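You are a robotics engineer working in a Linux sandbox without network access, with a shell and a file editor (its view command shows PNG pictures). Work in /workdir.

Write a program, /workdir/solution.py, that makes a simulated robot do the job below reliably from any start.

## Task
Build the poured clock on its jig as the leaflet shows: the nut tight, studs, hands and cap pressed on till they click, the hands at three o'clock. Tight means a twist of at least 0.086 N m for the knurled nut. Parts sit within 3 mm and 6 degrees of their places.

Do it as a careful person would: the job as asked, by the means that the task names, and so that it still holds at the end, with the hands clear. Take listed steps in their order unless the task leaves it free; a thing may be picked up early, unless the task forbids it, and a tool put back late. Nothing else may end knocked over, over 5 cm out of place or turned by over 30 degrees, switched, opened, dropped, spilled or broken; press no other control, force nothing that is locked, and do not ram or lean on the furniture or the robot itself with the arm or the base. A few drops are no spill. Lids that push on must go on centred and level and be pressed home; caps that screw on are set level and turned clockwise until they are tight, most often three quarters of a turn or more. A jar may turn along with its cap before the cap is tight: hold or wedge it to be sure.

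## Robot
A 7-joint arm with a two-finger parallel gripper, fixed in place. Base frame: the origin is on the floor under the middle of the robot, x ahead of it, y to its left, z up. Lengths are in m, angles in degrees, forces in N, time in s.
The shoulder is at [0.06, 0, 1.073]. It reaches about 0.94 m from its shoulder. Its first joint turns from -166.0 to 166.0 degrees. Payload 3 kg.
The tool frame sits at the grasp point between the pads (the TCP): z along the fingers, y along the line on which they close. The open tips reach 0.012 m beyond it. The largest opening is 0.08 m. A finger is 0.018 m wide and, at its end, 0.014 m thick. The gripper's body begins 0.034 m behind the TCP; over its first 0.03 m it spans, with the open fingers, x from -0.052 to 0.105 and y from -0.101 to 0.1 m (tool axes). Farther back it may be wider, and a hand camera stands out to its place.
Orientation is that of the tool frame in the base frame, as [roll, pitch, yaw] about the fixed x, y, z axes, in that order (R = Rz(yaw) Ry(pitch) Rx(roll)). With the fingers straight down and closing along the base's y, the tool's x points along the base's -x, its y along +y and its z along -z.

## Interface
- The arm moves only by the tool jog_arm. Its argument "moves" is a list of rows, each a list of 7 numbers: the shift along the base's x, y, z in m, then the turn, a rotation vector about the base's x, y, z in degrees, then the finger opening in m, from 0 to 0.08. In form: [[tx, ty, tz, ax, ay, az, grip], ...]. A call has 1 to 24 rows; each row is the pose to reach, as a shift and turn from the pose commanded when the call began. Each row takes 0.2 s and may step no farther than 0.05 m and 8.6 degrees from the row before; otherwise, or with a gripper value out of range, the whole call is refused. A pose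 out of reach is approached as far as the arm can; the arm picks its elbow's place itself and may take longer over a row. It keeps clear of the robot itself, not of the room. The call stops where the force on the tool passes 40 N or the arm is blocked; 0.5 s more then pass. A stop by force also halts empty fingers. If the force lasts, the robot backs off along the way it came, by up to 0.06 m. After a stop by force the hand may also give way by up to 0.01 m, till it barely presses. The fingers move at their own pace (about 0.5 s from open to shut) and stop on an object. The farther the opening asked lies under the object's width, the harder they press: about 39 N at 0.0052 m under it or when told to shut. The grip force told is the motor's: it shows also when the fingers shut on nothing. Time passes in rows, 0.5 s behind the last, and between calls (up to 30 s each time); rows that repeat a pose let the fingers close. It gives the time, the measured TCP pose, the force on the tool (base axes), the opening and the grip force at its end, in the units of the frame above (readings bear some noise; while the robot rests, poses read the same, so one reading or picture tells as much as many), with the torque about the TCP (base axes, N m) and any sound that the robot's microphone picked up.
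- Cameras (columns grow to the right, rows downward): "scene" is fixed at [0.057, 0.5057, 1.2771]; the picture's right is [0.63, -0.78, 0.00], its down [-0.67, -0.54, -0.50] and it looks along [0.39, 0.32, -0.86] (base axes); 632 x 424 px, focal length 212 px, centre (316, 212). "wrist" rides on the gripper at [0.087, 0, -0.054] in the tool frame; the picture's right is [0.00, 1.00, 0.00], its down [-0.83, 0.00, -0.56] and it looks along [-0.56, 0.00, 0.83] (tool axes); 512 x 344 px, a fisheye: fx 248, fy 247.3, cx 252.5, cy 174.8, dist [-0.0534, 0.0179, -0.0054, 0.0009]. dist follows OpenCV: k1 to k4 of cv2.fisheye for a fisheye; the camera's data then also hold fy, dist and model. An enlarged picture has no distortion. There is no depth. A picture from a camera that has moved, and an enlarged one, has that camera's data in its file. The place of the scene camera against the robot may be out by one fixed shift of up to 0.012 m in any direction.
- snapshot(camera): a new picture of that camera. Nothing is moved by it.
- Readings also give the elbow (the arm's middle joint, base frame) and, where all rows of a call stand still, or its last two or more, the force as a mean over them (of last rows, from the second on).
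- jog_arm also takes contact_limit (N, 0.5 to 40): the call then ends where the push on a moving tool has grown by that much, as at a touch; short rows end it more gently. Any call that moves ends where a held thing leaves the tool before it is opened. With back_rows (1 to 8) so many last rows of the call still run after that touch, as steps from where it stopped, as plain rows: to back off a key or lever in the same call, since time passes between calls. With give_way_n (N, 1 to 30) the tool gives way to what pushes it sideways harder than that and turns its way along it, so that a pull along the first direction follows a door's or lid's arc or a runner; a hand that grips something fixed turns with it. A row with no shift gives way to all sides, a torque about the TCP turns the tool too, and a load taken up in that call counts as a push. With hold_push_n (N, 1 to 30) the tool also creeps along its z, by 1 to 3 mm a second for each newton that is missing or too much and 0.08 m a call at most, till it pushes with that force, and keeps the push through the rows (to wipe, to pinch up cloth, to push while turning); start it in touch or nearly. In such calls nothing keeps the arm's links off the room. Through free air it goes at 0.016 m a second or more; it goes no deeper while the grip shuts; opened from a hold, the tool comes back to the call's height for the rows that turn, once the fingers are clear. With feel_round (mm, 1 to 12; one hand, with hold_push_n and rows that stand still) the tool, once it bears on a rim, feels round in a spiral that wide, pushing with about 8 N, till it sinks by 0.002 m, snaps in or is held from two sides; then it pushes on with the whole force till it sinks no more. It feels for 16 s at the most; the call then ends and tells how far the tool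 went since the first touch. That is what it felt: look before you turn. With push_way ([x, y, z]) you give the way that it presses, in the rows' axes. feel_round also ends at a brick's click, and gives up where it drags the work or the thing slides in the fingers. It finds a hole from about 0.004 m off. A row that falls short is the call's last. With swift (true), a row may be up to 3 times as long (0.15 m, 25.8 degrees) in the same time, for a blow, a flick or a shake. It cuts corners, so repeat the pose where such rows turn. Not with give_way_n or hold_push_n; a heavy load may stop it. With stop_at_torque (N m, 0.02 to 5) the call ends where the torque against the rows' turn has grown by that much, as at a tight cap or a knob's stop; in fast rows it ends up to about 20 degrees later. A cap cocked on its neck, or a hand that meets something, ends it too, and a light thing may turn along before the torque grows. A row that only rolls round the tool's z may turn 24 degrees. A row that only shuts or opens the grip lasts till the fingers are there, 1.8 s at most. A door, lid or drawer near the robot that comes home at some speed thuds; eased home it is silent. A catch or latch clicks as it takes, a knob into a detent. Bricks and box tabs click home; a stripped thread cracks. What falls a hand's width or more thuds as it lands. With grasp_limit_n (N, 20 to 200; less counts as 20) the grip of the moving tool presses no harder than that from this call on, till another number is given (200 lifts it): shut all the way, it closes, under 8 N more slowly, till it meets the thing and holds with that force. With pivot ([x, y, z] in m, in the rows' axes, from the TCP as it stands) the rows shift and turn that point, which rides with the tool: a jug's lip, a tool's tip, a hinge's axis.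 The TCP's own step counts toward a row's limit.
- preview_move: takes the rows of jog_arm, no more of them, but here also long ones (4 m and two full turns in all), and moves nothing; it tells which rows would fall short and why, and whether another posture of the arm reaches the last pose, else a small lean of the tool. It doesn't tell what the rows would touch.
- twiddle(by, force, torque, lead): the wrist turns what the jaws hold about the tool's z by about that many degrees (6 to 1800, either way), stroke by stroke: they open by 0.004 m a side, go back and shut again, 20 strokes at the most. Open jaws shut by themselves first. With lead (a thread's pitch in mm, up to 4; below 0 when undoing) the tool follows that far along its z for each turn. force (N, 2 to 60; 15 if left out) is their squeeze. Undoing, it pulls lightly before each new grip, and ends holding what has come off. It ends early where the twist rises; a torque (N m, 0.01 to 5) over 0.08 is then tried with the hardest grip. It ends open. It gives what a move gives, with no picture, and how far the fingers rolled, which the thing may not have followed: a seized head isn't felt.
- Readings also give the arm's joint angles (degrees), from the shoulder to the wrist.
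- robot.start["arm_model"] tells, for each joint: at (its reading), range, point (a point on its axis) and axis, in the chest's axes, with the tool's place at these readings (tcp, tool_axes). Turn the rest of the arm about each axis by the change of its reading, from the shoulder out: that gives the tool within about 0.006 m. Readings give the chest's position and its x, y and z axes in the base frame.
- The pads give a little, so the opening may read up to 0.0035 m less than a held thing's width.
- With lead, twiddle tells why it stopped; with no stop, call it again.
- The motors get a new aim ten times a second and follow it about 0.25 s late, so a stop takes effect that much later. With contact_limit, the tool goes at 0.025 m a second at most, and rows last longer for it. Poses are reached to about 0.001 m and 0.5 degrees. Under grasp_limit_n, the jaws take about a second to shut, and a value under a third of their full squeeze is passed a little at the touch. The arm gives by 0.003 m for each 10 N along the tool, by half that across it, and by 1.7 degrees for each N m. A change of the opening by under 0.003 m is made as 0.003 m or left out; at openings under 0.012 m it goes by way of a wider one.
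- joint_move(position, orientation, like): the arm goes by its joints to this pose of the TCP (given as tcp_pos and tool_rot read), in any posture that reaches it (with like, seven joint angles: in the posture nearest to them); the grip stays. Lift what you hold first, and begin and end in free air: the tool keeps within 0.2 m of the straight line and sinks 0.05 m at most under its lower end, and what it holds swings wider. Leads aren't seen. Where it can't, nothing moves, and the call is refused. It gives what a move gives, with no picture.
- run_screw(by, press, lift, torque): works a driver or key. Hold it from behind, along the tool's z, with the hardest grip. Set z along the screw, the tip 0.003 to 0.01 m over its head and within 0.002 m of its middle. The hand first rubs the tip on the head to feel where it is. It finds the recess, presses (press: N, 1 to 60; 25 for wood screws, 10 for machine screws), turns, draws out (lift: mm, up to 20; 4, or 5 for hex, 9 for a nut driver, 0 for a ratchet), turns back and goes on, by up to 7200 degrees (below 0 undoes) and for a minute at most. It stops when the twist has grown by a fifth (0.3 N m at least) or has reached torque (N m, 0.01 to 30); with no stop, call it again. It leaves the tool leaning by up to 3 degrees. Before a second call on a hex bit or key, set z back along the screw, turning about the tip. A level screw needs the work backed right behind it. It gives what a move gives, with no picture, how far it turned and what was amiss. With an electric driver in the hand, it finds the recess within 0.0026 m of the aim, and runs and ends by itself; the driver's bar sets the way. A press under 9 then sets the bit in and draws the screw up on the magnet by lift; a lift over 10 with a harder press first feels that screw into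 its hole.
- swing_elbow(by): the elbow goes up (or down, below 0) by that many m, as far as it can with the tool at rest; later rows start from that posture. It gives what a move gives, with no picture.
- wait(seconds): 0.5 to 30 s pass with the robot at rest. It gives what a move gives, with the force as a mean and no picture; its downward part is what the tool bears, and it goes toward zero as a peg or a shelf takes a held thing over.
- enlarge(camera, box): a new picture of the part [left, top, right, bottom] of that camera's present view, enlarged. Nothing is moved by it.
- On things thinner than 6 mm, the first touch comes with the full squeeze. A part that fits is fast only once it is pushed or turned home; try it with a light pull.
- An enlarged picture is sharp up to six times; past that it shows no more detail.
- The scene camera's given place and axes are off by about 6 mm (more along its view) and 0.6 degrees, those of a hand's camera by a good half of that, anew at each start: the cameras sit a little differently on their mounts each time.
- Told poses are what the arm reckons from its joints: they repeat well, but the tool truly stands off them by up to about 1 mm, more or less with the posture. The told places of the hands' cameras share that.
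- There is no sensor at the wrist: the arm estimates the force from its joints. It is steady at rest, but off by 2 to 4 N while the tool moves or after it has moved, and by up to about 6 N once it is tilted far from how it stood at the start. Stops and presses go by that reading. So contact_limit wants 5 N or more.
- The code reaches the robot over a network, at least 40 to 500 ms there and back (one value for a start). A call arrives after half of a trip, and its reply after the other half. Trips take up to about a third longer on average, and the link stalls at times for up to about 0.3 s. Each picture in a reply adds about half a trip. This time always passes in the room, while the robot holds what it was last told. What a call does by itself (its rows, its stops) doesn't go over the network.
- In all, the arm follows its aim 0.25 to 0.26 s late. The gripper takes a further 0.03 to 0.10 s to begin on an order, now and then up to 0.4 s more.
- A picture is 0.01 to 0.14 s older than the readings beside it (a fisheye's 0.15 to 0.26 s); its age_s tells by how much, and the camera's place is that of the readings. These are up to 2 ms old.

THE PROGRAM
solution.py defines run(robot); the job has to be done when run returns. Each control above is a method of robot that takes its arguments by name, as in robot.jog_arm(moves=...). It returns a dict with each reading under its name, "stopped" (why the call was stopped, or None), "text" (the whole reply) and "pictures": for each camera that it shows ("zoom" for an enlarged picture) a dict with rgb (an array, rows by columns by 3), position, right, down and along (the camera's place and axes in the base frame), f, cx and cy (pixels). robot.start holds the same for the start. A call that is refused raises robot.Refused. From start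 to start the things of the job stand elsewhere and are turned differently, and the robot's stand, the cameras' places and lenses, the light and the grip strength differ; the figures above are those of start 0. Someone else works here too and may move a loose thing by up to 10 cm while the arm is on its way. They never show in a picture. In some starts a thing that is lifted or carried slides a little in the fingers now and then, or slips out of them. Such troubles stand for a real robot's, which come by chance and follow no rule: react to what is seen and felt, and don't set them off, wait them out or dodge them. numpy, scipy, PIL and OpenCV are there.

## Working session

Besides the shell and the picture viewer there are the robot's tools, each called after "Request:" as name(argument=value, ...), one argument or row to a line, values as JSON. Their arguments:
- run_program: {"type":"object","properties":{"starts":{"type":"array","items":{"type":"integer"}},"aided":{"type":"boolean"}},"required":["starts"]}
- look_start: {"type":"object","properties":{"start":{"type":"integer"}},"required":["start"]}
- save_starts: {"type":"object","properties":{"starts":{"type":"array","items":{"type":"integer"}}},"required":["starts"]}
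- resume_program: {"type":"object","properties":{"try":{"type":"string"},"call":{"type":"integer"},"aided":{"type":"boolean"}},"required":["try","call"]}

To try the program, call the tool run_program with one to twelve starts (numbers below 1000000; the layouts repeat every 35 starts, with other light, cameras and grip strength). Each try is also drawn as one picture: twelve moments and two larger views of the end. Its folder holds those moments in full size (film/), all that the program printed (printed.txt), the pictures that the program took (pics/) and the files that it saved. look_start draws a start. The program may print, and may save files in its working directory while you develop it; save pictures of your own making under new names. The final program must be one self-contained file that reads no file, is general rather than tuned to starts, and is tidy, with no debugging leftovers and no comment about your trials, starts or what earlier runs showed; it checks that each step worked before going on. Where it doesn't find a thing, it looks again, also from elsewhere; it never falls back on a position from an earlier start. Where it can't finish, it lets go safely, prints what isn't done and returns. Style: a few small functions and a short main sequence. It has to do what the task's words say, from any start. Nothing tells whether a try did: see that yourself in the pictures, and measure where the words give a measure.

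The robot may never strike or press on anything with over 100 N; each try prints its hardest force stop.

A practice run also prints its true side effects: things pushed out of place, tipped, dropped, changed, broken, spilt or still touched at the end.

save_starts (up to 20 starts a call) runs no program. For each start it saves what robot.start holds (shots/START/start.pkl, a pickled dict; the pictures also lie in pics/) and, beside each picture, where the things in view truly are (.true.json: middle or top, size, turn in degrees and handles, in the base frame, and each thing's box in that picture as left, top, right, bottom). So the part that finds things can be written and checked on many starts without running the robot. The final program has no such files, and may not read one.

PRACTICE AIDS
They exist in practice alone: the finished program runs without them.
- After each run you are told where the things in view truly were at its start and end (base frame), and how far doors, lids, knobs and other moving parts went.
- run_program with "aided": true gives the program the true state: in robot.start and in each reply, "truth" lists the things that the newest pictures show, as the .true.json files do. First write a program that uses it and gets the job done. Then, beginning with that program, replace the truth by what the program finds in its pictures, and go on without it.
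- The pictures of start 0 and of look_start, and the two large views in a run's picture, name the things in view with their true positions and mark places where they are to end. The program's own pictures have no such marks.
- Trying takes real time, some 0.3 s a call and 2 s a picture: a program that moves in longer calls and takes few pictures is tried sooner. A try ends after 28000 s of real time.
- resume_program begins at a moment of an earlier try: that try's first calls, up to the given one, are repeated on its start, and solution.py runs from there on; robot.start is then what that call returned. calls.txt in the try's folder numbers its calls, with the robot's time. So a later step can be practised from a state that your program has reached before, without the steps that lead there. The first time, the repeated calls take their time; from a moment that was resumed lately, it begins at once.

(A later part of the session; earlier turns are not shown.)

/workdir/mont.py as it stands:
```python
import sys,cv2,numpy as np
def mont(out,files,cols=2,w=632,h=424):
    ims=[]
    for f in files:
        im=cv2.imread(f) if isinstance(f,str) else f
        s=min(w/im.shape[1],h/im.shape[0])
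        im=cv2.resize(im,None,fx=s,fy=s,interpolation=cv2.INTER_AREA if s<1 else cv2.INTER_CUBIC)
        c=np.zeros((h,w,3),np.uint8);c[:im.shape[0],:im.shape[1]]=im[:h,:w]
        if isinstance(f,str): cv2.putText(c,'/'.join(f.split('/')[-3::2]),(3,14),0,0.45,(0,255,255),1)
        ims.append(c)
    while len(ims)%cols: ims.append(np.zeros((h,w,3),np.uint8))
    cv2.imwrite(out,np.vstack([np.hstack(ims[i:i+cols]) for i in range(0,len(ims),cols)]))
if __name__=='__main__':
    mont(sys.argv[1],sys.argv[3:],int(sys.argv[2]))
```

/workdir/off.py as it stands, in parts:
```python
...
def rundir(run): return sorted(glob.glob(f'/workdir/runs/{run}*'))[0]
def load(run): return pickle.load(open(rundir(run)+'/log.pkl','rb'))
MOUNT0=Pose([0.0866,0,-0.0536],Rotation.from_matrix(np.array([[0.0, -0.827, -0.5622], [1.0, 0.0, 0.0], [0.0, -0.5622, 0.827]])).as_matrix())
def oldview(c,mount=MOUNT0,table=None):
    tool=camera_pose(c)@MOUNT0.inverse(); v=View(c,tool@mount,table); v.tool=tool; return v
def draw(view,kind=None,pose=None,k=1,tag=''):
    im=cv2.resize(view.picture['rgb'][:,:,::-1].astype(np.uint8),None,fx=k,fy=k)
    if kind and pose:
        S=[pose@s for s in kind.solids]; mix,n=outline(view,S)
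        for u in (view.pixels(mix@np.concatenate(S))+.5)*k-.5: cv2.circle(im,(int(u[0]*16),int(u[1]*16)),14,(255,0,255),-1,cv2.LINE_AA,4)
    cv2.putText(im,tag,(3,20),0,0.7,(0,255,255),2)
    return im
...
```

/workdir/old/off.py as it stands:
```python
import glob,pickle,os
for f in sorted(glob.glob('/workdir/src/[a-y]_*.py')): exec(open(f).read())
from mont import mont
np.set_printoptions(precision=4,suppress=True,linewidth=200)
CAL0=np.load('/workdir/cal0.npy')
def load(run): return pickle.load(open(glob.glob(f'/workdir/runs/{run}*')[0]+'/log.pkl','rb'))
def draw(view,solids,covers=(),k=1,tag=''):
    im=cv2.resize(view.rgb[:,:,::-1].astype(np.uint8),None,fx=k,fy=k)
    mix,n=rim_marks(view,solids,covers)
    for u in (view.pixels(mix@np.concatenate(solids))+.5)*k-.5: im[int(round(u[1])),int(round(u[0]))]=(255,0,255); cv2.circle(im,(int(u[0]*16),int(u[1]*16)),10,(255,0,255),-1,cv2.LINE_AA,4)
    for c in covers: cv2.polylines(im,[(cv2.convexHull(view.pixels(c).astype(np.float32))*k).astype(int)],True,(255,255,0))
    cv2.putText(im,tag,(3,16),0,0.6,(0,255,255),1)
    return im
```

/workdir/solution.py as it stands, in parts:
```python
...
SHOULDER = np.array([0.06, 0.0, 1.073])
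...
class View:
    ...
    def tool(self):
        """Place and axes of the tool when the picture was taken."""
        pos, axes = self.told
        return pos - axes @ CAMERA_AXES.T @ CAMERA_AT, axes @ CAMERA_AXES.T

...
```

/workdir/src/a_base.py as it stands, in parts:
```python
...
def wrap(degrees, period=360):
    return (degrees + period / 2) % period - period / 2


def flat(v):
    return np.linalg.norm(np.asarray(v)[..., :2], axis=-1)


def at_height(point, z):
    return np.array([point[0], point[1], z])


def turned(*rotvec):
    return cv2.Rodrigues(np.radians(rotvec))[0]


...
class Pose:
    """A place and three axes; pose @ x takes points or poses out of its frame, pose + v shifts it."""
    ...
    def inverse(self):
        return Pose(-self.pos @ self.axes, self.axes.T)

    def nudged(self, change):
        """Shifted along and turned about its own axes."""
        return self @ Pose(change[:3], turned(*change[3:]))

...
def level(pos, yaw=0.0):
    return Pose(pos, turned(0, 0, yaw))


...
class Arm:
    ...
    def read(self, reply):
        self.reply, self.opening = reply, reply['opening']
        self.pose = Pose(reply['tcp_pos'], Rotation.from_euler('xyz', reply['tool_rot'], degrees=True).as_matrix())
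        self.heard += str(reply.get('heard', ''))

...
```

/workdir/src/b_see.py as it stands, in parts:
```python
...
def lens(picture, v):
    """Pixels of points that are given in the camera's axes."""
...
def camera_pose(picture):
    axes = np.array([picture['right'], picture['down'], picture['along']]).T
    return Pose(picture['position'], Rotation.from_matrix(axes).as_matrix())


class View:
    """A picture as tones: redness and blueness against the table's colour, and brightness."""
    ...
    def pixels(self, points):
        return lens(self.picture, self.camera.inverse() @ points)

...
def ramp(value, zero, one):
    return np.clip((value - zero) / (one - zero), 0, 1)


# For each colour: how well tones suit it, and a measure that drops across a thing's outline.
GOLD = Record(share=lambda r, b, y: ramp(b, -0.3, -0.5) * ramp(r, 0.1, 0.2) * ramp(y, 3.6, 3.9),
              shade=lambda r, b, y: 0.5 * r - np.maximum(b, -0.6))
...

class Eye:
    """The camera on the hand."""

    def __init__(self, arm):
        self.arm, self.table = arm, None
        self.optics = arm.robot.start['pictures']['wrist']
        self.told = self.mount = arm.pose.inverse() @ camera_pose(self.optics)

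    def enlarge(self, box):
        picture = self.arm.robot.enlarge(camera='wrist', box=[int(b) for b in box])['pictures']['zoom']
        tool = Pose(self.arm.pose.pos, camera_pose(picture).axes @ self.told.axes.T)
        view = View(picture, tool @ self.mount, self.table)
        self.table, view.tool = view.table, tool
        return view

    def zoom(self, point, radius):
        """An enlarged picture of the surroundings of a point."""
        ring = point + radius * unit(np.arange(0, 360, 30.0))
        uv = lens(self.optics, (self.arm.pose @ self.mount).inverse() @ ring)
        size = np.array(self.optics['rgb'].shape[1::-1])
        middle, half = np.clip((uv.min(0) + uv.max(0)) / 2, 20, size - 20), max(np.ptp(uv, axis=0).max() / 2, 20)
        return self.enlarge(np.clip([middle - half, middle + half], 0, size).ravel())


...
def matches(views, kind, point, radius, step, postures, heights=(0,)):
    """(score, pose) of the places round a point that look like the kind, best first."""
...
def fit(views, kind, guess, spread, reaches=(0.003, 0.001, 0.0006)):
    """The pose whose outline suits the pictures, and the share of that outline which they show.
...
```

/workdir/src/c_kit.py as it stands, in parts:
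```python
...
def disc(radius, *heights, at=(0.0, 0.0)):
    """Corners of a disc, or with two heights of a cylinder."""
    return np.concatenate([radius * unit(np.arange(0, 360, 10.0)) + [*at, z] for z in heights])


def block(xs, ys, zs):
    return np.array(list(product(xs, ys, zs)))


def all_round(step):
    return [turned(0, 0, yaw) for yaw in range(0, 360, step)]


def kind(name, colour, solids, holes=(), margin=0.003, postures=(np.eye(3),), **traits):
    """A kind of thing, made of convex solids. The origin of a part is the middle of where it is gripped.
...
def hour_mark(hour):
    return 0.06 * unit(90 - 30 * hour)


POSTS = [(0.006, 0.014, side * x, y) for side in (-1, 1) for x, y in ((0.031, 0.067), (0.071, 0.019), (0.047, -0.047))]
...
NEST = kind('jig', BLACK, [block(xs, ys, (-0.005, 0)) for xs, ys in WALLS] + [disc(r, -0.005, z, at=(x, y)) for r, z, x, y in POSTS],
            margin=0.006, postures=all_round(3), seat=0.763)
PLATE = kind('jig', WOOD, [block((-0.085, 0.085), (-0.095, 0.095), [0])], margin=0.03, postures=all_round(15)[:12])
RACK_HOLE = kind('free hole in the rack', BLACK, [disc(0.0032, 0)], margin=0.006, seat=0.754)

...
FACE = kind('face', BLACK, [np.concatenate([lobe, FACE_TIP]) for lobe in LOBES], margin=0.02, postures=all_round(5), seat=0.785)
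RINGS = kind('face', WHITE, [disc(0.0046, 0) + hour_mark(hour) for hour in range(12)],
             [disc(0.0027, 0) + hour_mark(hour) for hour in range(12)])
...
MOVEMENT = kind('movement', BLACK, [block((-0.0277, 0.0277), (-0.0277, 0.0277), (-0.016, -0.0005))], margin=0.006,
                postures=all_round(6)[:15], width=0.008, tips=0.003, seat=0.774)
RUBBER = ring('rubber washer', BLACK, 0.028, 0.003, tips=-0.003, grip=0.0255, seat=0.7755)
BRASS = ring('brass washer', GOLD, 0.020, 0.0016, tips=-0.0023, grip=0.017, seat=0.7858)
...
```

```bash
cd /workdir; python3 - <<'E'
s=open('src/b_see.py').read()
a=s.index("GOLD = Record"); b=s.index("class Eye")
s=s[:a]+'''GOLD = Record(share=lambda r, b, y: ramp(b, -0.3, -0.5) * ramp(y, 3.6, 3.9),
              shade=lambda r, b, y: 0.5 * r - np.maximum(b, -0.6))
WHITE = Record(share=lambda r, b, y: ramp(b - r, -0.32, -0.22) * ramp(r, 0.06, 0.13) * ramp(y, 4.3, 4.6),
               shade=lambda r, b, y: 2 * np.minimum(r, b - r + 0.35) + 0.5 * y)
CREAM = Record(share=lambda r, b, y: ramp(y + b, 4.6, 4.9) * ramp(r, 0.03, 0.1), shade=lambda r, b, y: y + b)
BLACK = Record(share=lambda r, b, y: ramp(y, 4.6, 4.3) * ramp(r, 0.03, 0.1), shade=lambda r, b, y: -y)
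METAL = Record(shade=lambda r, b, y: np.abs(y - y[:, -2:-1]) + 2 * r)
WOOD = Record(share=lambda r, b, y: ramp(b - r, -0.22, -0.32) * ramp(y, 4.2, 4.5))
NOT_TABLE = Record(share=lambda r, b, y: ramp(np.hypot(r, b), 0.07, 0.14))
WOOD_ON_TABLE = Record(share=lambda *tones: WOOD.share(*tones) + NOT_TABLE.share(*tones) / 2)


'''+s[b:]
open('src/b_see.py','w').write(s)
s=open('src/c_kit.py').read()
s=s.replace("PLATE = kind('jig', WOOD,","PLATE = kind('jig', WOOD_ON_TABLE,").replace("RINGS = kind('face', WHITE,","RINGS = kind('face', CREAM,")
s=s.replace("RACK_HOLE =","LEAFLET_FOOT = kind('leaflet', NOT_TABLE, [block((-0.12, 0.12), (0, 0.01), [0])], margin=0.01)\nRACK_HOLE =")
s=s.replace("RUBBER =","TAB = kind('tab', METAL, [block((-0.0075, 0.0075), (0.034, 0.048), [-0.014])])\nRUBBER =")
open('src/c_kit.py','w').write(s)
E
cat > v5.py <<'E'
exec(open('off.py').read())
lay=pickle.load(open('lay.pkl','rb'))
for s in range(20):
    d=pickle.load(open(f'shots/{s}/start.pkl','rb')); p=d['pictures']['scene']; v=View(p,camera_pose(p)); t=time.time()
    m=matches([v],PLATE,at_height(SHOULDER,0.758),0.85,0.006,PLATE.postures)
    print(s,[(round(float(a),2),round(flat(b.pos-lay[s]['J']),3)) for a,b in m[:4]],round(wrap(m[0][1].yaw-lay[s]['jy'],180)),round(time.time()-t,2))
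E
python3 v5.py | sed 's/np.float64//g'
cat > v6.py <<'E'
exec(open('off.py').read())
ims=[]
MARKS=np.array([hour_mark(h) for h in range(12)])
def ring_pose(views,guess):
    rough=matches(views,RINGS,guess.pos,0.012,0.0006,[turned(0,0,guess.yaw+a) for a in range(-5,6)])[0]
    return (*fit(views,RINGS,rough[1],[0.002,0.002,0.003,1,1,1],(0.0015,0.0008,0.0005)),rough[0])
CAL={}
for s in (1,8,11,13,17):
    L=load(f'023_start{s}'); tb=oldview(L[1]).table; T=pickle.load(open(rundir(f'023_start{s}')+'/truth.pkl','rb'))
    v=oldview(L[3],table=tb); f=[x for x in T if 'heart' in x['name']][0]; t=time.time()
    m=matches([v],FACE,at_height(f['centre'],0.78)+[0.03,0.05,0],0.2,0.003,FACE.postures); print(s,'face',[round(float(a),2) for a,b in m[:3]],m[0][1].pos-f['centre'],m[0][1].yaw-f['yaw'],time.time()-t)
    face=m[0][1]; V=[oldview(c,table=tb) for c in L[4:8]]; R=[ring_pose([v],face) for v in V]; print([(round(r[1],2),round(float(r[2]),2)) for r in R],time.time()-t)
    uv=[v.pixels(r[0]@MARKS) for v,r in zip(V,R)]
    def gaps(x):
        mount,pose=MOUNT0.nudged(x[:6]),face.nudged([*x[6:8],0,0,0,x[8]])
        return np.concatenate([(lens(v.picture,(v.tool@mount).inverse()@pose@MARKS)-u).ravel()/v.picture['f'] for v,u in zip(V,uv)]+[x[:6]/[10,10,10,1000,1000,1000]])
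    r=least_squares(gaps,np.zeros(9),x_scale=[1e-3]*3+[.3]*3+[1e-3]*2+[1]); print(r.x,np.std(r.fun)*170,'mm'); M=MOUNT0.nudged(r.x[:6]); CAL[s]=(M.pos,M.axes,tb)
    P=face.nudged([*r.x[6:8],0,0,0,r.x[8]]); print('face',P@[0,-0.00585,0]-f['centre'],P.yaw-f['yaw'])
    v=oldview(L[1],M,tb); t=time.time(); c=v.camera.pos
    m=matches([v],NEST,at_height(c,0.763),0.08,0.002,NEST.postures); print('nest',[round(float(a),2) for a,b in m[:3]],time.time()-t)
    for V in ([v],[oldview(L[8],M,tb)]):
        n,q=fit(V,NEST,m[0][1],[0.003,0.003,0.0005,0.01,0.01,2]); print(n.pos,n.yaw,q)
    ims.append(draw(V[0],NEST,n))
    V=[oldview(c,M,tb) for c in L[9:11]]; mv=[x for x in T if 'movement' in x['name']][0]
    m=matches(V,MOVEMENT,at_height(mv['centre'],0.756),0.03,0.001,MOVEMENT.postures)
    if m:
        p,q=fit(V,MOVEMENT,m[0][1],[0.003,0.003,0.001,0.01,0.01,4]); print('move',m[0][0],p.pos,p.yaw,q,mv['centre'],mv['yaw'])
        Q=[fit(V,TAB,p@level([0,0,0],a),[0.0005,0.0005,0.001,0.01,0.01,0.5],(0.0015,0.0008)) for a in (0,90,180,270)]; print([(round(a.yaw),round(a.pos[2],4),round(b,2)) for a,b in Q])
        ims+=[draw(V[0],MOVEMENT,p),draw(V[1],TAB,max(Q,key=lambda x:x[1])[0])]
pickle.dump(CAL,open('cal.pkl','wb'))
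mont('pics/m.png',ims,5,400,400)
E
python3 v6.py | sed 's/np.float64//g'
```

```text
0 [(1.3, (0.005)), (0.63, (0.324)), (0.63, (0.441)), (0.61, (0.36))] 0 0.54
1 [(1.25, (0.009)), (0.68, (0.306)), (0.65, (1.007)), (0.61, (0.518))] 0 0.51
2 [(1.13, (0.004)), (0.65, (0.324)), (0.44, (0.169)), (0.39, (0.211))] 0 0.6
3 [(1.22, (0.012)), (0.68, (0.326)), (0.68, (0.346)), (0.55, (0.791))] 0 0.61
4 [(0.94, (0.008)), (0.67, (0.221)), (0.66, (0.849)), (0.64, (0.42))] -1 0.61
5 [(1.25, (0.006)), (0.63, (0.423)), (0.6, (0.202)), (0.57, (0.35))] 0 0.62
6 [(1.02, (0.005)), (0.64, (0.362)), (0.58, (0.213)), (0.4, (0.561))] 0 0.62
7 [(1.17, (0.008)), (0.71, (0.31)), (0.54, (0.339)), (0.54, (0.657))] 0 0.62
8 [(0.88, (0.037)), (0.61, (0.233)), (0.55, (0.367)), (0.42, (0.284))] 89 0.61
9 [(1.33, (0.006)), (0.68, (0.367)), (0.6, (0.221)), (0.58, (1.02))] 0 0.61
10 [(1.02, (0.004)), (0.65, (0.216)), (0.62, (0.351)), (0.58, (1.29))] 1 0.61
11 [(1.31, (0.003)), (0.64, (0.527)), (0.62, (0.406)), (0.61, (0.309))] 0 0.61
12 [(1.33, (0.008)), (0.61, (1.036)), (0.61, (1.08)), (0.55, (0.549))] 0 0.61
13 [(1.33, (0.006)), (0.62, (0.995)), (0.61, (0.319)), (0.58, (0.483))] 0 0.61
14 [(1.35, (0.004)), (0.78, (0.304)), (0.62, (0.4)), (0.55, (1.066))] 0 0.6
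15 [(1.35, (0.005)), (0.61, (0.734)), (0.6, (0.398)), (0.6, (0.328))] 1 0.6
16 [(1.18, (0.01)), (0.79, (0.332)), (0.45, (0.307)), (0.4, (0.538))] 0 0.61
17 [(1.21, (0.008)), (0.71, (0.21)), (0.68, (0.381)), (0.59, (0.731))] 0 0.62
18 [(1.05, (0.007)), (0.65, (0.319)), (0.57, (0.806)), (0.55, (0.351))] 0 0.61
19 [(1.35, (0.001)), (0.68, (0.313)), (0.59, (0.469)), (0.5, (0.751))] 0 0.61
1 face [0.88] [0.0015 0.0034 0.004 ] -1.9999999999999858 1.4492473602294922
[((0.94), 0.75), ((0.97), 0.77), ((0.99), 0.64), ((1.0), 0.68)] 3.0134878158569336
[ 0.0005 -0.0004  0.0017 -0.2216 -0.1004  0.5818 -0.0001  0.0035  1.3604] 0.06060311006515543 mm
face [-0.0007  0.0023  0.004 ] -0.6395587892210273
nest [0.71] 2.045477867126465
[0.2712 0.698  0.763 ] -45.4538678878558 0.5880522219341907
[0.2708 0.6984 0.7626] -45.477601101217616 0.4311455041399505
move 0.8847975 [0.2712 0.4764 0.754 ] 76.73667703135021 0.7473684210526316 [0.283, 0.473, 0.769] -103.0
[(77, (0.7533), (0.16)), (167, (0.754), (0.03)), (-104, (0.7537), (0.26)), (-13, (0.7543), (0.16))]
8 face [0.87] [ 0.0045 -0.0026  0.004 ] 1.4210854715202004e-14 1.4015662670135498
[((0.87), 0.65), ((0.9), 0.63), ((0.89), 0.59), ((0.94), 0.58)] 2.9765853881835938
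[ 0.0004  0.0024 -0.0011  0.2572 -0.4037  1.3344  0.0001 -0.0001 -1.1984] 0.08777791354580025 mm
face [-0.0012 -0.0005  0.004 ] -1.198416427391507
nest [0.63] 1.857970952987671
[ 0.5886 -0.2384  0.7629] -136.2336647034812 0.5347803185844834
[ 0.589  -0.2378  0.7628] -136.28822491155805 0.46894177931376874
move 0.87396806 [ 0.4688 -0.107   0.7541] 21.177051691362568 0.903104488708725 [0.473, -0.116, 0.769] -158.0
[(21, (0.7541), (0.06)), (111, (0.7541), (0.06)), (-159, (0.7543), (0.28)), (-69, (0.7541), (0.11))]
11 face [0.84] [0.0045 0.0064 0.004 ] -2.0 1.2227449417114258Traceback (most recent call last):
  File "/workdir/v6.py", line 12, in <module>
    face=m[0][1]; V=[oldview(c,table=tb) for c in L[4:8]]; R=[ring_pose([v],face) for v in V]; print([(round(r[1],2),round(float(r[2]),2)) for r in R],time.time()-t)
                                                              ~~~~~~~~~^^^^^^^^^^
  File "/workdir/v6.py", line 5, in ring_pose
    rough=matches(views,RINGS,guess.pos,0.012,0.0006,[turned(0,0,guess.yaw+a) for a in range(-5,6)])[0]
          ~~~~~~~~~~~~~~~~~~~~~~~~~~~~~~~~~~~~~~~~~~~~~~~~~~~~~~~~~~~~~~~~~~~~~~~~~~~~~~~~~~~~~~~~~~^^^
IndexError: list index out of range
```

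View /workdir/pics/m.png

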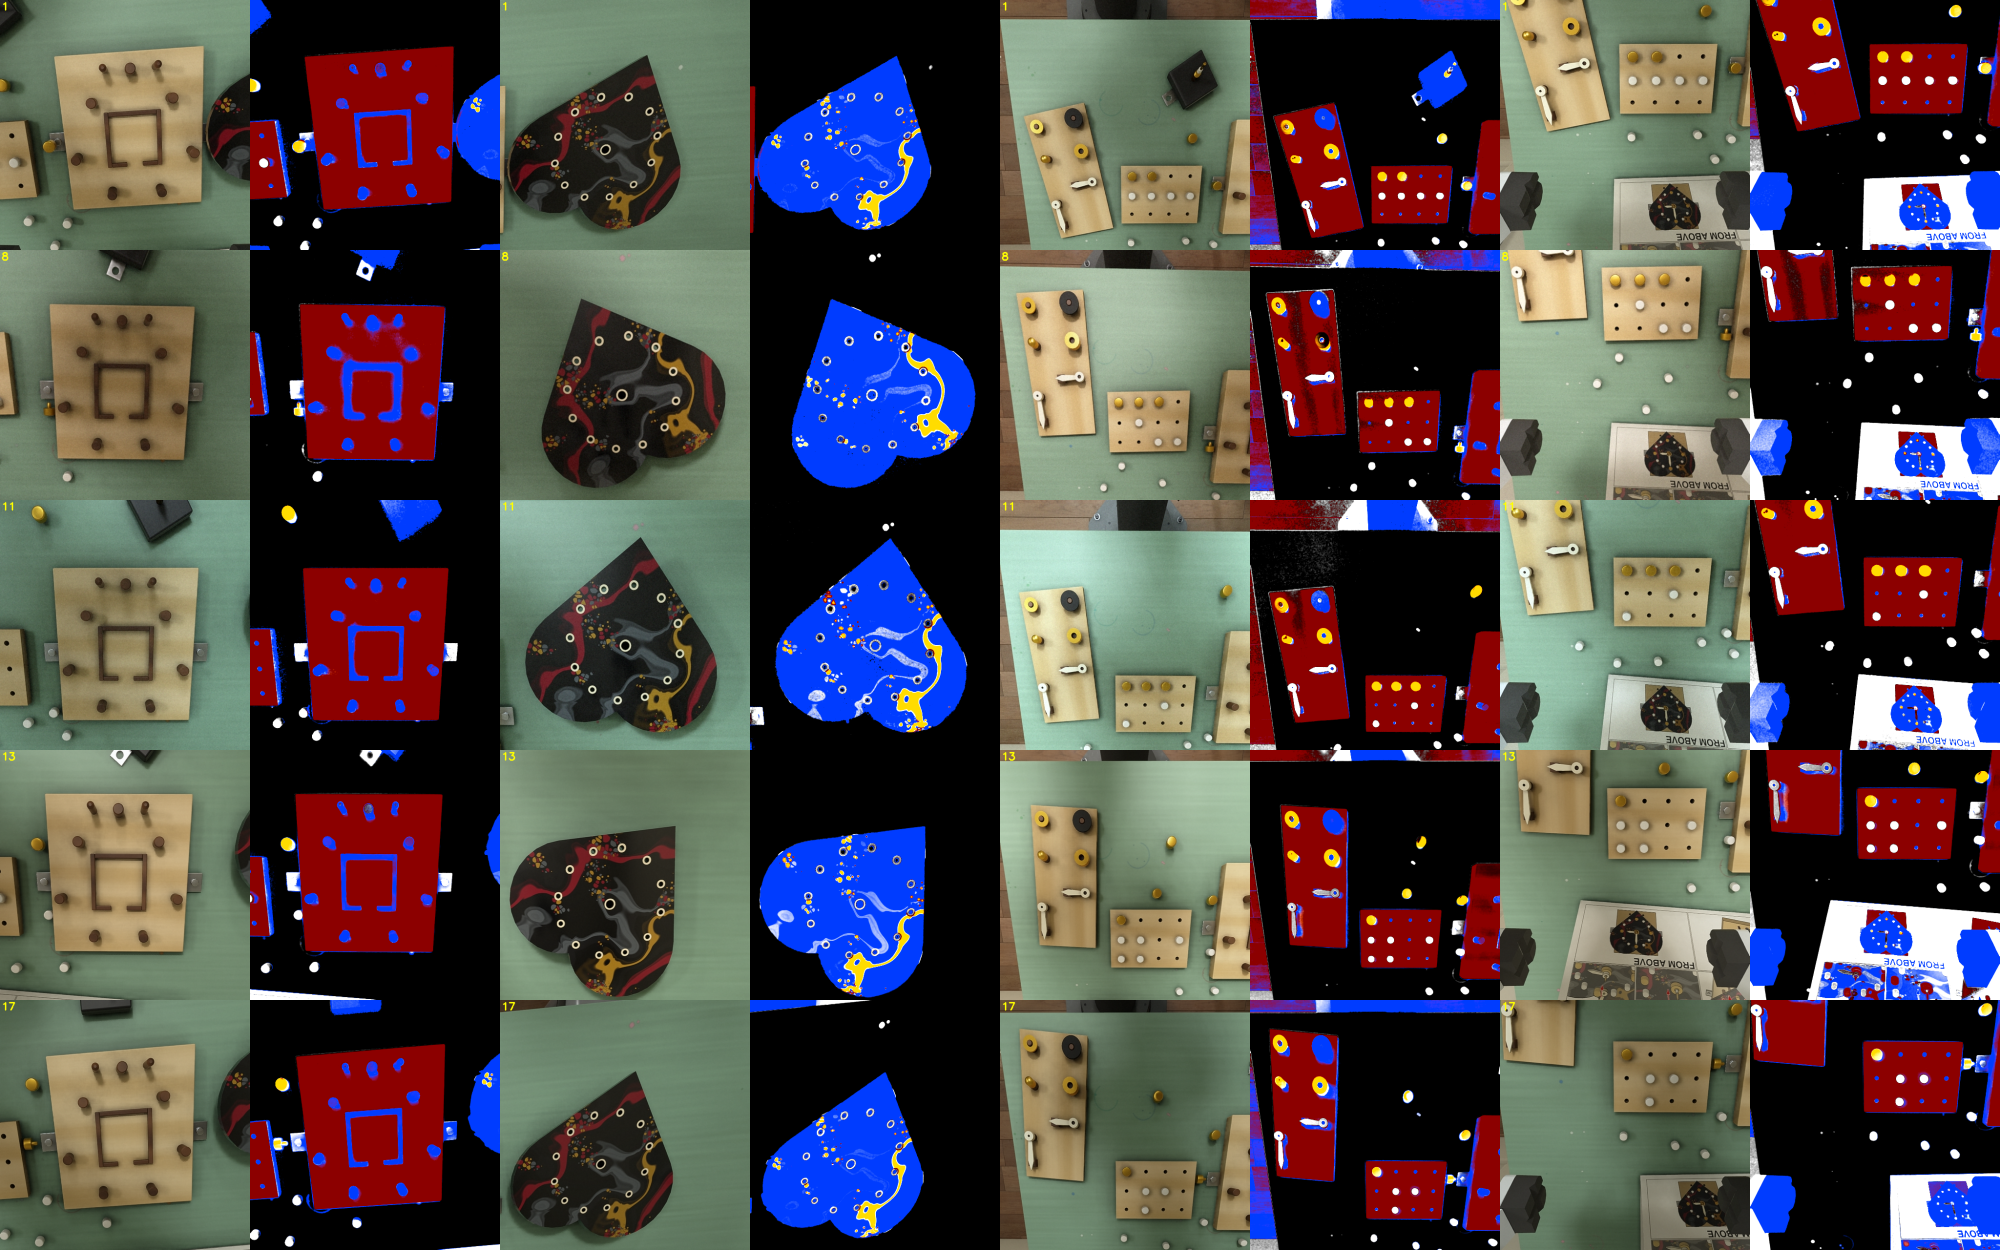

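```bash
cd /workdir; sed -i 's/rough=matches(views,RINGS,guess.pos,0.012,0.0006,\[turned(0,0,guess.yaw+a) for a in range(-5,6)\])\[0\]/rough=matches(views,RINGS,guess.pos,0.015,0.0008,[turned(0,0,guess.yaw+a) for a in range(-5,6)],np.arange(-3,4)*0.003)[0]; print("   ",rough[1].pos-guess.pos,rough[1].yaw-guess.yaw)/' v6.py; python3 v6.py | sed 's/np.float64//g'
```

```text
1 face [0.88] [0.0015 0.0034 0.004 ] -1.9999999999999858 1.482464075088501
    [ 0.0016 -0.0024  0.003 ] 2.0
    [0.0008 0.     0.    ] 2.0
    [0.0024 0.0016 0.    ] 2.0
    [0.0024 0.0016 0.    ] 2.0
[((0.94), 0.7), ((0.98), 0.72), ((0.99), 0.62), ((1.0), 0.66)] 8.910181522369385
[ 0.0005 -0.0003  0.0018 -0.2056 -0.1082  0.5624  0.      0.0035  1.3791] 0.06489492303799092 mm
face [-0.0006  0.0023  0.004 ] -0.620900481610299
nest [0.72] 2.058448314666748
[0.2713 0.698  0.763 ] -45.448143134736696 0.593254297548285
[0.2708 0.6984 0.7626] -45.456263602122085 0.42897766302132173
move 0.8877389 [0.2712 0.4765 0.754 ] 76.7702079295534 0.7454068241469817 [0.283, 0.473, 0.769] -103.0
[(77, (0.7534), (0.16)), (167, (0.754), (0.03)), (-104, (0.7537), (0.29)), (-13, (0.7545), (0.17))]
8 face [0.87] [ 0.0045 -0.0026  0.004 ] 1.4210854715202004e-14 1.3415586948394775
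    [-0.0008  0.0008 -0.003 ] 0.0
    [ 0.     -0.0008 -0.003 ] 0.0
    [ 0.     0.    -0.003] 0.0
    [ 0.     0.    -0.003] 0.0
[((0.87), 0.65), ((0.9), 0.69), ((0.9), 0.72), ((0.93), 0.67)] 8.673285961151123
[ 0.0004  0.0024 -0.0011  0.2609 -0.425   1.3978  0.0001 -0.0001 -1.2728] 0.08620899078492372 mm
face [-0.0012 -0.0005  0.004 ] -1.2727814243937843
nest [0.63] 1.9351880550384521
[ 0.5886 -0.2384  0.7629] -136.30374212717646 0.535027919450362
[ 0.589  -0.2378  0.7628] -136.35160559712833 0.4823333590678173
move 0.87254065 [ 0.4688 -0.1069  0.7541] 21.110906909122615 0.8166215230628435 [0.473, -0.116, 0.769] -158.0
[(21, (0.7541), (0.06)), (111, (0.7541), (0.06)), (-159, (0.7543), (0.28)), (-69, (0.754), (0.1))]
11 face [0.84] [0.0045 0.0064 0.004 ] -2.0 1.3681011199951172
    [-0.0008 -0.0008  0.003 ] 2.000000000000007
    [-0.0008 -0.0032  0.006 ] 2.000000000000007
    [-0.0008 -0.0016  0.006 ] 2.000000000000007
    [-0.0008 -0.0016  0.003 ] 2.000000000000007
[((0.96), 0.63), ((1.0), 0.64), ((0.96), 0.54), ((0.99), 0.65)] 8.856443881988525
[-0.0013 -0.003   0.0037 -0.1905  0.2399 -0.593   0.0015 -0.0021  2.6225] 0.1112551488287528 mm
face [-0.0011  0.0005  0.004 ] 0.6225010776013775
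nest [0.73] 1.9571316242218018
[0.2712 0.556  0.7629] -44.380479071247116 0.5590354280663843
[0.271  0.5562 0.7627] -44.420941422019986 0.5463387534654985
13 face [0.85] [0.0075 0.0004 0.004 ] -2.000000000000014 1.339937686920166
    [0.0016 0.     0.003 ] 2.0
    [-0.0016  0.0016  0.003 ] 1.0
    [-0.0008 -0.004   0.    ] 2.0
    [0.0024 0.     0.    ] 2.0
[((0.94), 0.67), ((0.99), 0.61), ((0.95), 0.53), ((0.97), 0.6)] 8.575287580490112
[ 0.0035 -0.0027 -0.0002 -0.0242 -0.3836 -0.3626  0.0006 -0.0015  1.6453] 0.09467390470758846 mm
face [ 0.0002 -0.001   0.004 ] -0.35466401684701054
nest [0.74] 2.0340449810028076
[0.2374 0.5896 0.763 ] -45.017517488343486 0.5928214271008492
[0.2367 0.5898 0.7627] -44.94859902056592 0.5478074504706667
move 0.91730154 [0.0942 0.4836 0.7548] 6.0423106937583855 0.8203753351206434 [0.104, 0.485, 0.769] -84.0
[(6, (0.7548), (0.14)), (96, (0.7548), (0.04)), (-174, (0.7548), (0.02)), (-84, (0.7547), (0.46))]
17 face [0.89] [0.0015 0.0094 0.004 ] -1.999999999999993 1.3691649436950684
    [ 0.0016 -0.0024  0.003 ] 1.0
    [ 0.0016 -0.0048  0.003 ] 1.0
    [ 0.0072 -0.0032  0.    ] 2.0
    [ 0.0048 -0.0024  0.    ] 1.0
[((0.96), 0.68), ((0.98), 0.68), ((1.0), 0.61), ((1.0), 0.67)] 8.473497867584229
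[-0.002  -0.0003 -0.     -0.1164 -0.4443 -0.264   0.0067  0.0009  1.4828] 0.22076282004495382 mm
face [0.0006 0.001  0.004 ] -0.5172136560328084
nest [0.77] 1.907599925994873
[0.273  0.6972 0.7629] -44.92817430388085 0.5733522739943351
[0.2732 0.6971 0.7628] -45.14864305310617 0.2803974524407094
move 0.8601026 [0.1612 0.5682 0.7548] 45.136430171329195 0.8155080213903744 [0.168, 0.56, 0.769] -135.0
[(45, (0.7548), (0.05)), (135, (0.7548), (0.06)), (-135, (0.7547), (0.27)), (-45, (0.7541), (0.3))]
```

View /workdir/pics/m.png

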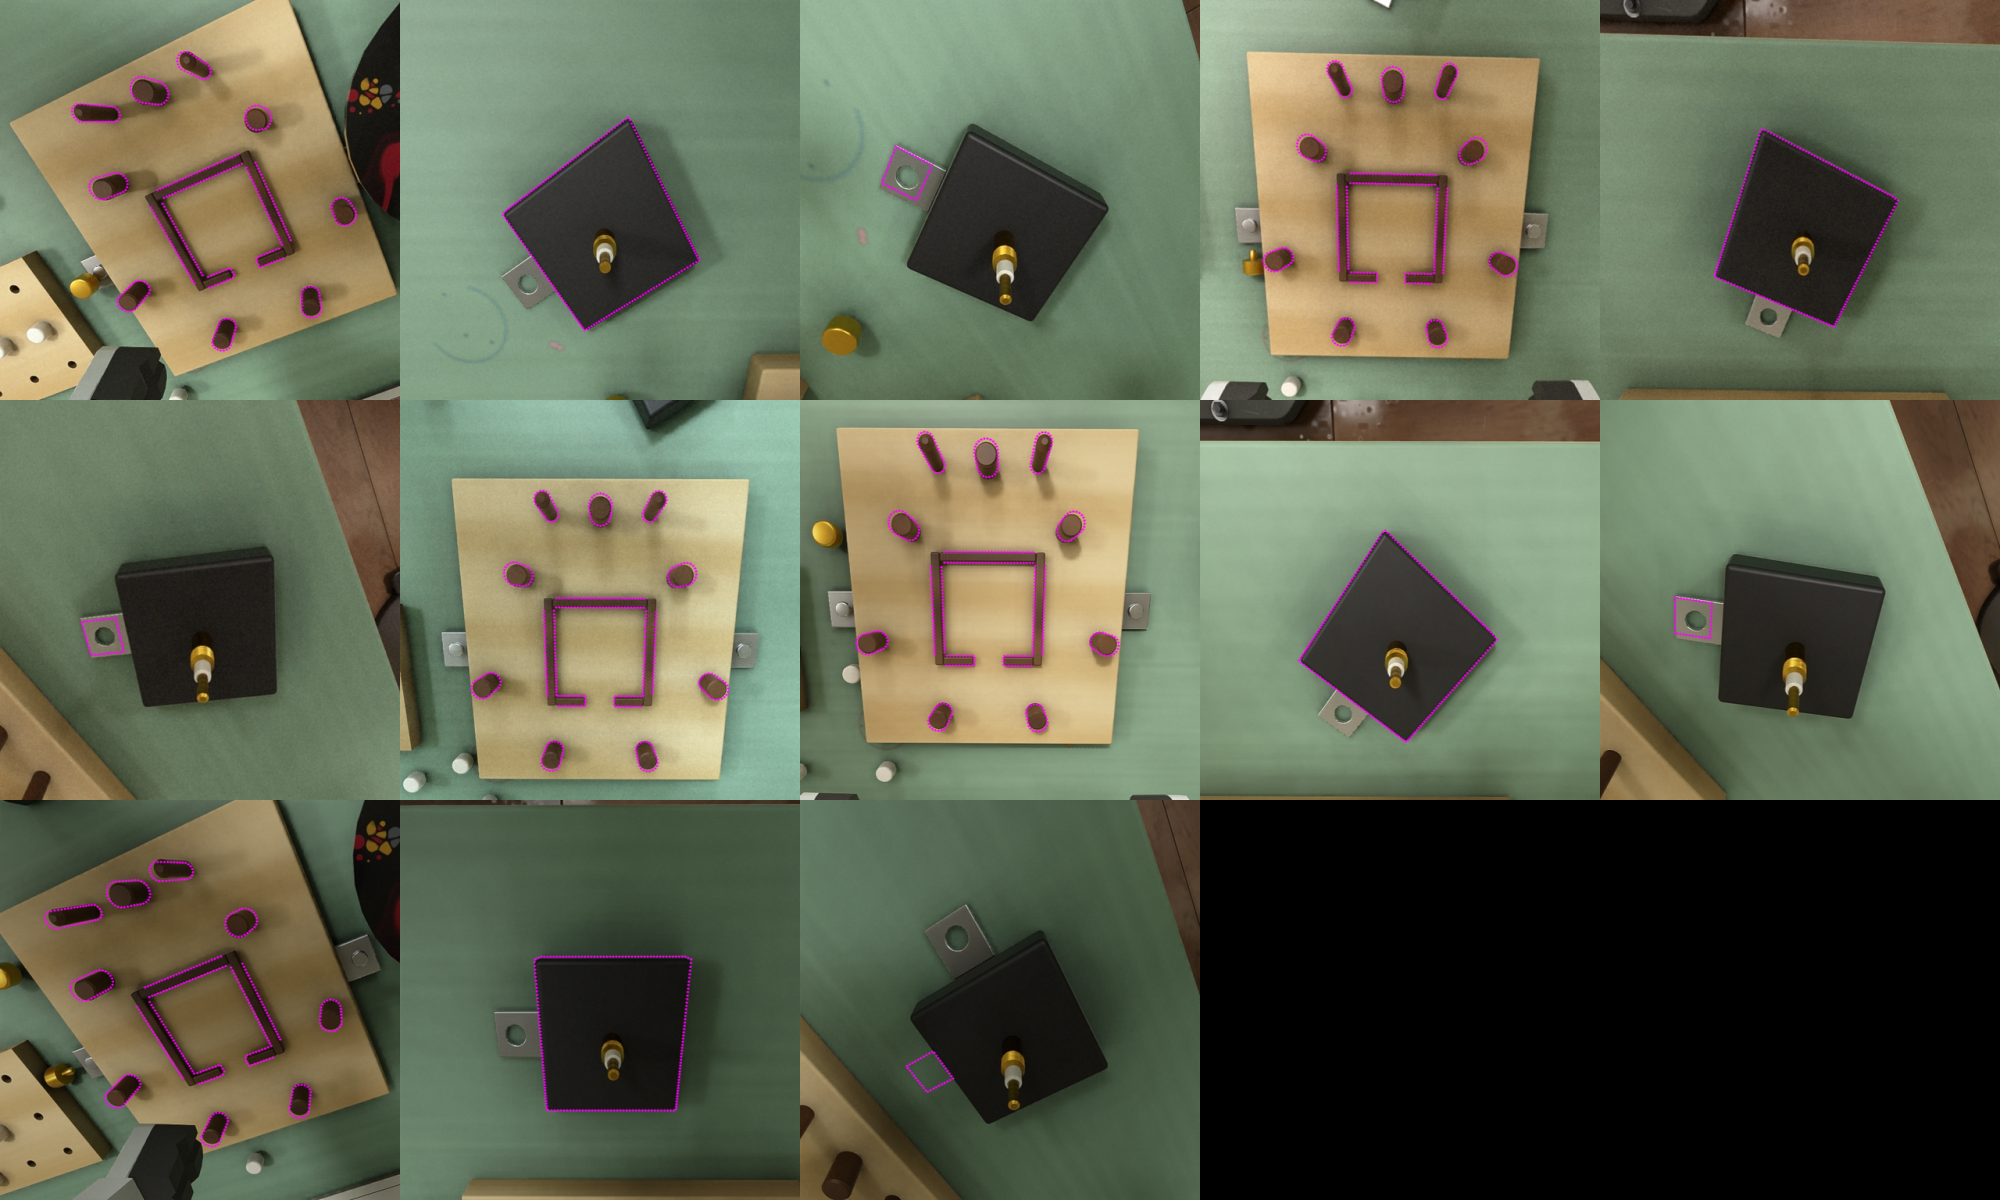

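```bash
cd /workdir; cat > v7.py <<'E'
exec(open('off.py').read())
CAL=pickle.load(open('cal.pkl','rb'))
D={}
for s in (1,8,11,13,17):
    L=load(f'023_start{s}'); p,A,tb=CAL[s]; D[s]=[oldview(c,Pose(p,A),tb) for c in L]
T={s:pickle.load(open(rundir(f'023_start{s}')+'/truth.pkl','rb')) for s in D}
def mv(h,e):
    return kind('m',BLACK,[np.concatenate([block((-h,h),(-h+e,h-e),(-0.016+e,-e)),block((-h+e,h-e),(-h,h),(-0.016+e,-e)),block((-h+e,h-e),(-h+e,h-e),(-0.016,0))])])
G={}
for s in (1,8,13,17):
    x=[x for x in T[s] if 'movement' in x['name']][0]; G[s]=level(at_height(x['centre'],0.756),x['yaw'])@Pose([0,-0.01,0])
for h,e in product((0.0277,0.028),(0.0005,0.001,0.0015,0.002)):
    R=[fit(D[s][9:11],mv(h,e),G[s],[0.003,0.003,0.003,0.01,0.01,4]) for s in G]; print(h,e,[(round(p.pos[2],4),round(q,2)) for p,q in R])
R={s:fit(D[s][9:11],mv(0.028,0.001),G[s],[0.003,0.003,0.003,0.01,0.01,4])[0] for s in G}
UN=Record(shade=lambda r,b,y: np.abs(y-y[:,-2:-1])+2*np.abs(r-r[:,-2:-1]))
for y,r,z in product((0.039,0.04,0.041),(0.0035,0.004),(-0.014,)):
    K=kind('t',UN,[disc(r,z,at=(0,y))]); out=[]
    for s in G:
        Q=[fit(D[s][9:11],K,R[s]@level([0,0,0],a),[0.001,0.001,0.002,0.01,0.01,0.01],(0.0015,0.0008)) for a in (0,90,180,270)]
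        out.append(([round(q,2) for p,q in Q],np.round((R[s].inverse()@Q[0][0]).pos*1e3,1).tolist()))
    print(y,r,out)
N={s:matches([D[s][1]],NEST,at_height(D[s][1].camera.pos,0.763),0.08,0.002,all_round(3))[0][1] for s in D}
N={s:fit([D[s][1],D[s][8]],NEST,N[s],[0.003,0.003,0.0005,0.01,0.01,2])[0] for s in D}
for r,z,x,y in POSTS:
    out=[]
    for dr,dz in product((0,-0.0005,-0.001),(0,-0.001,-0.002)):
        K=kind('p',BLACK,[disc(r+dr,-0.005,z+dz,at=(x,y))]); R=[fit([D[s][1],D[s][8]],K,N[s],[0.002,0.002,0.0001,0.01,0.01,0.01],(0.002,0.001,0.0006)) for s in (8,11,13)]
        out.append((round(np.mean([q for p,q in R]),2),dr,dz,np.round(np.mean([(N[s].inverse()@p).pos for s,(p,q) in zip((8,11,13),R)],0)*1e3,1).tolist()))
    print(r,z,x,y,max(out))
for i,o in product((0.0283,0.0286,0.029),(0.0335,0.034,0.0345)):
    W=[((-o,o),(-o,-i)),((-o,-i),(-o,o)),((i,o),(-o,o)),((-o,-0.0095),(i,o)),((0.0095,o),(i,o))]
    K=kind('w',BLACK,[block(xs,ys,(-0.005,0)) for xs,ys in W]); R=[fit([D[s][1],D[s][8]],K,N[s],[0.002,0.002,0.0005,0.01,0.01,2],(0.002,0.001,0.0006)) for s in D]
    print(i,o,[round(q,2) for p,q in R],[np.round((N[s].inverse()@p).pos*1e3,1).tolist() for s,(p,q) in zip(D,R)])
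E
python3 v7.py | sed 's/np.float64//g'
```

```text
0.0277 0.0005 [((0.754), (0.66)), ((0.7539), (0.78)), ((0.7545), (0.98)), ((0.7545), (0.82))]
0.0277 0.001 [((0.7545), (0.61)), ((0.7544), (0.76)), ((0.7553), (0.99)), ((0.7553), (0.83))]
0.0277 0.0015 [((0.755), (0.59)), ((0.7549), (0.63)), ((0.7558), (0.97)), ((0.7558), (0.77))]
0.0277 0.002 [((0.7555), (0.58)), ((0.7554), (0.6)), ((0.7563), (0.8)), ((0.7563), (0.7))]
0.028 0.0005 [((0.753), (0.99)), ((0.753), (0.97)), ((0.7534), (0.62)), ((0.7534), (0.6))]
0.028 0.001 [((0.7535), (0.91)), ((0.7536), (0.99)), ((0.7539), (0.74)), ((0.7538), (0.66))]
0.028 0.0015 [((0.754), (0.85)), ((0.7541), (0.97)), ((0.7545), (0.96)), ((0.7544), (0.76))]
0.028 0.002 [((0.7546), (0.82)), ((0.7546), (0.82)), ((0.7549), (0.84)), ((0.7547), (0.69))]
0.039 0.0035 [([(0.41), (0.17), (0.05), (0.04)], [0.1, 0.6, 0.7]), ([(0.54), (0.25), (0.1), (0.05)], [0.3, 0.5, 0.9]), ([(0.42), (0.14), (0.03), (0.03)], [-0.0, 0.5, 0.5]), ([(0.48), (0.02), (0.14), (0.04)], [0.2, 0.2, 0.8])]
0.039 0.004 [([(0.58), (0.17), (0.05), (0.03)], [-0.1, 1.1, 0.6]), ([(0.92), (0.17), (0.06), (0.06)], [0.0, 1.3, -0.1]), ([(0.98), (0.15), (0.03), (0.03)], [0.0, 1.0, 0.7]), ([(0.66), (0.14), (0.1), (0.05)], [0.2, 1.1, 0.9])]
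0.04 0.0035 [([(0.44), (0.09), (0.08), (0.03)], [0.2, -0.2, 0.3]), ([(0.48), (0.22), (0.08), (0.05)], [0.2, -0.2, 0.3]), ([(0.44), (0.17), (0.03), (0.01)], [-0.0, -0.2, -0.1]), ([(0.44), (0.03), (0.14), (0.05)], [0.5, 0.3, -0.4])]
0.04 0.004 [([(0.66), (0.11), (0.06), (0.02)], [-0.0, 0.2, 0.6]), ([(0.94), (0.18), (0.06), (0.06)], [-0.1, 0.4, -0.3]), ([(0.98), (0.09), (0.03), (0.02)], [-0.0, 0.1, 0.6]), ([(0.98), (0.02), (0.14), (0.05)], [0.2, 0.2, 0.9])]
0.041 0.0035 [([(0.35), (0.05), (0.1), (0.04)], [0.0, 0.3, 0.0]), ([(0.48), (0.17), (0.07), (0.07)], [-0.2, -0.1, -0.0]), ([(0.44), (0.17), (0.03), (0.02)], [-0.2, -0.1, 0.3]), ([(0.44), (0.02), (0.16), (0.06)], [0.0, -0.2, 0.5])]
0.041 0.004 [([(0.58), (0.06), (0.06), (0.04)], [-0.1, -0.7, 0.4]), ([(0.96), (0.19), (0.08), (0.09)], [-0.1, -0.5, -0.6]), ([(0.98), (0.12), (0.01), (0.02)], [-0.1, -0.8, 0.4]), ([(0.96), (0.03), (0.12), (0.05)], [0.2, -0.8, 0.8])]
0.006 0.014 -0.031 0.067 ((0.7), 0, -0.002, [0.0, -0.5, -0.0])
0.006 0.014 -0.071 0.019 ((0.72), 0, -0.002, [0.2, 0.0, 0.0])
0.006 0.014 -0.047 -0.047 ((0.7), 0, -0.001, [0.9, 0.9, -0.0])
0.006 0.014 0.031 0.067 ((0.71), -0.0005, 0, [-0.1, -0.8, -0.0])
0.006 0.014 0.071 0.019 ((0.72), 0, -0.002, [-0.5, -0.0, -0.0])
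0.006 0.014 0.047 -0.047 ((0.74), 0, -0.002, [-1.1, 0.8, -0.0])
0.006 0.014 0 -0.081 ((0.67), 0, -0.001, [-0.1, 1.0, -0.0])
0.004 0.026 -0.0285 -0.081 ((0.71), -0.0005, 0, [-0.3, -0.1, 0.0])
0.004 0.026 0.0285 -0.081 ((0.64), -0.0005, -0.001, [0.3, -0.3, 0.0])
0.0283 0.0335 [(0.55), (0.46), (0.47), (0.38), (0.51)] [[-0.3, -0.4, 0.3], [-0.1, -0.3, 0.1], [-0.2, -0.3, 0.1], [-0.2, -0.2, 0.2], [-0.2, -0.5, 0.6]]
0.0283 0.034 [(0.48), (0.47), (0.64), (0.48), (0.47)] [[0.2, 0.0, -0.1], [-0.0, 0.0, 0.1], [-0.1, -0.1, -0.2], [-0.0, -0.3, 0.1], [0.1, 0.0, -0.2]]
0.0283 0.0345 [(0.47), (0.38), (0.39), (0.34), (0.5)] [[-0.7, -0.3, -0.5], [0.2, 0.5, -0.1], [-0.6, -0.2, -0.0], [0.3, 0.2, -0.0], [-0.6, 0.6, -0.0]]
0.0286 0.0335 [(0.52), (0.63), (0.59), (0.43), (0.63)] [[-0.2, -0.0, 0.3], [-0.2, -0.2, 0.2], [0.1, 0.1, 0.4], [-0.2, -0.4, 0.3], [-0.2, -0.5, 0.5]]
0.0286 0.034 [(0.71), (0.59), (0.73), (0.58), (0.63)] [[0.2, 0.0, 0.1], [0.0, 0.0, 0.0], [0.0, 0.0, -0.1], [-0.0, -0.1, 0.1], [0.0, 0.0, -0.2]]
0.0286 0.0345 [(0.38), (0.36), (0.48), (0.46), (0.52)] [[-0.5, 0.6, -0.1], [0.1, 0.0, -0.1], [0.3, 0.5, -0.0], [0.1, 0.1, -0.2], [-0.3, 0.6, -0.1]]
0.029 0.0335 [(0.68), (0.57), (0.59), (0.53), (0.62)] [[-0.1, 0.3, 0.2], [-0.2, -0.2, -0.0], [0.0, 0.2, 0.1], [-0.2, -0.4, 0.0], [-0.1, -0.0, 0.5]]
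0.029 0.034 [(0.83), (0.58), (0.79), (0.63), (0.73)] [[0.1, 0.1, -0.2], [-0.2, -0.1, -0.2], [-0.0, 0.0, -0.1], [-0.2, -0.3, -0.1], [0.1, 0.1, -0.1]]
0.029 0.0345 [(0.55), (0.34), (0.48), (0.41), (0.42)] [[-0.1, 0.4, -0.1], [-0.2, -0.0, -0.1], [0.0, 0.5, -0.1], [-0.1, 0.2, -0.2], [0.1, 0.3, -0.1]]
```

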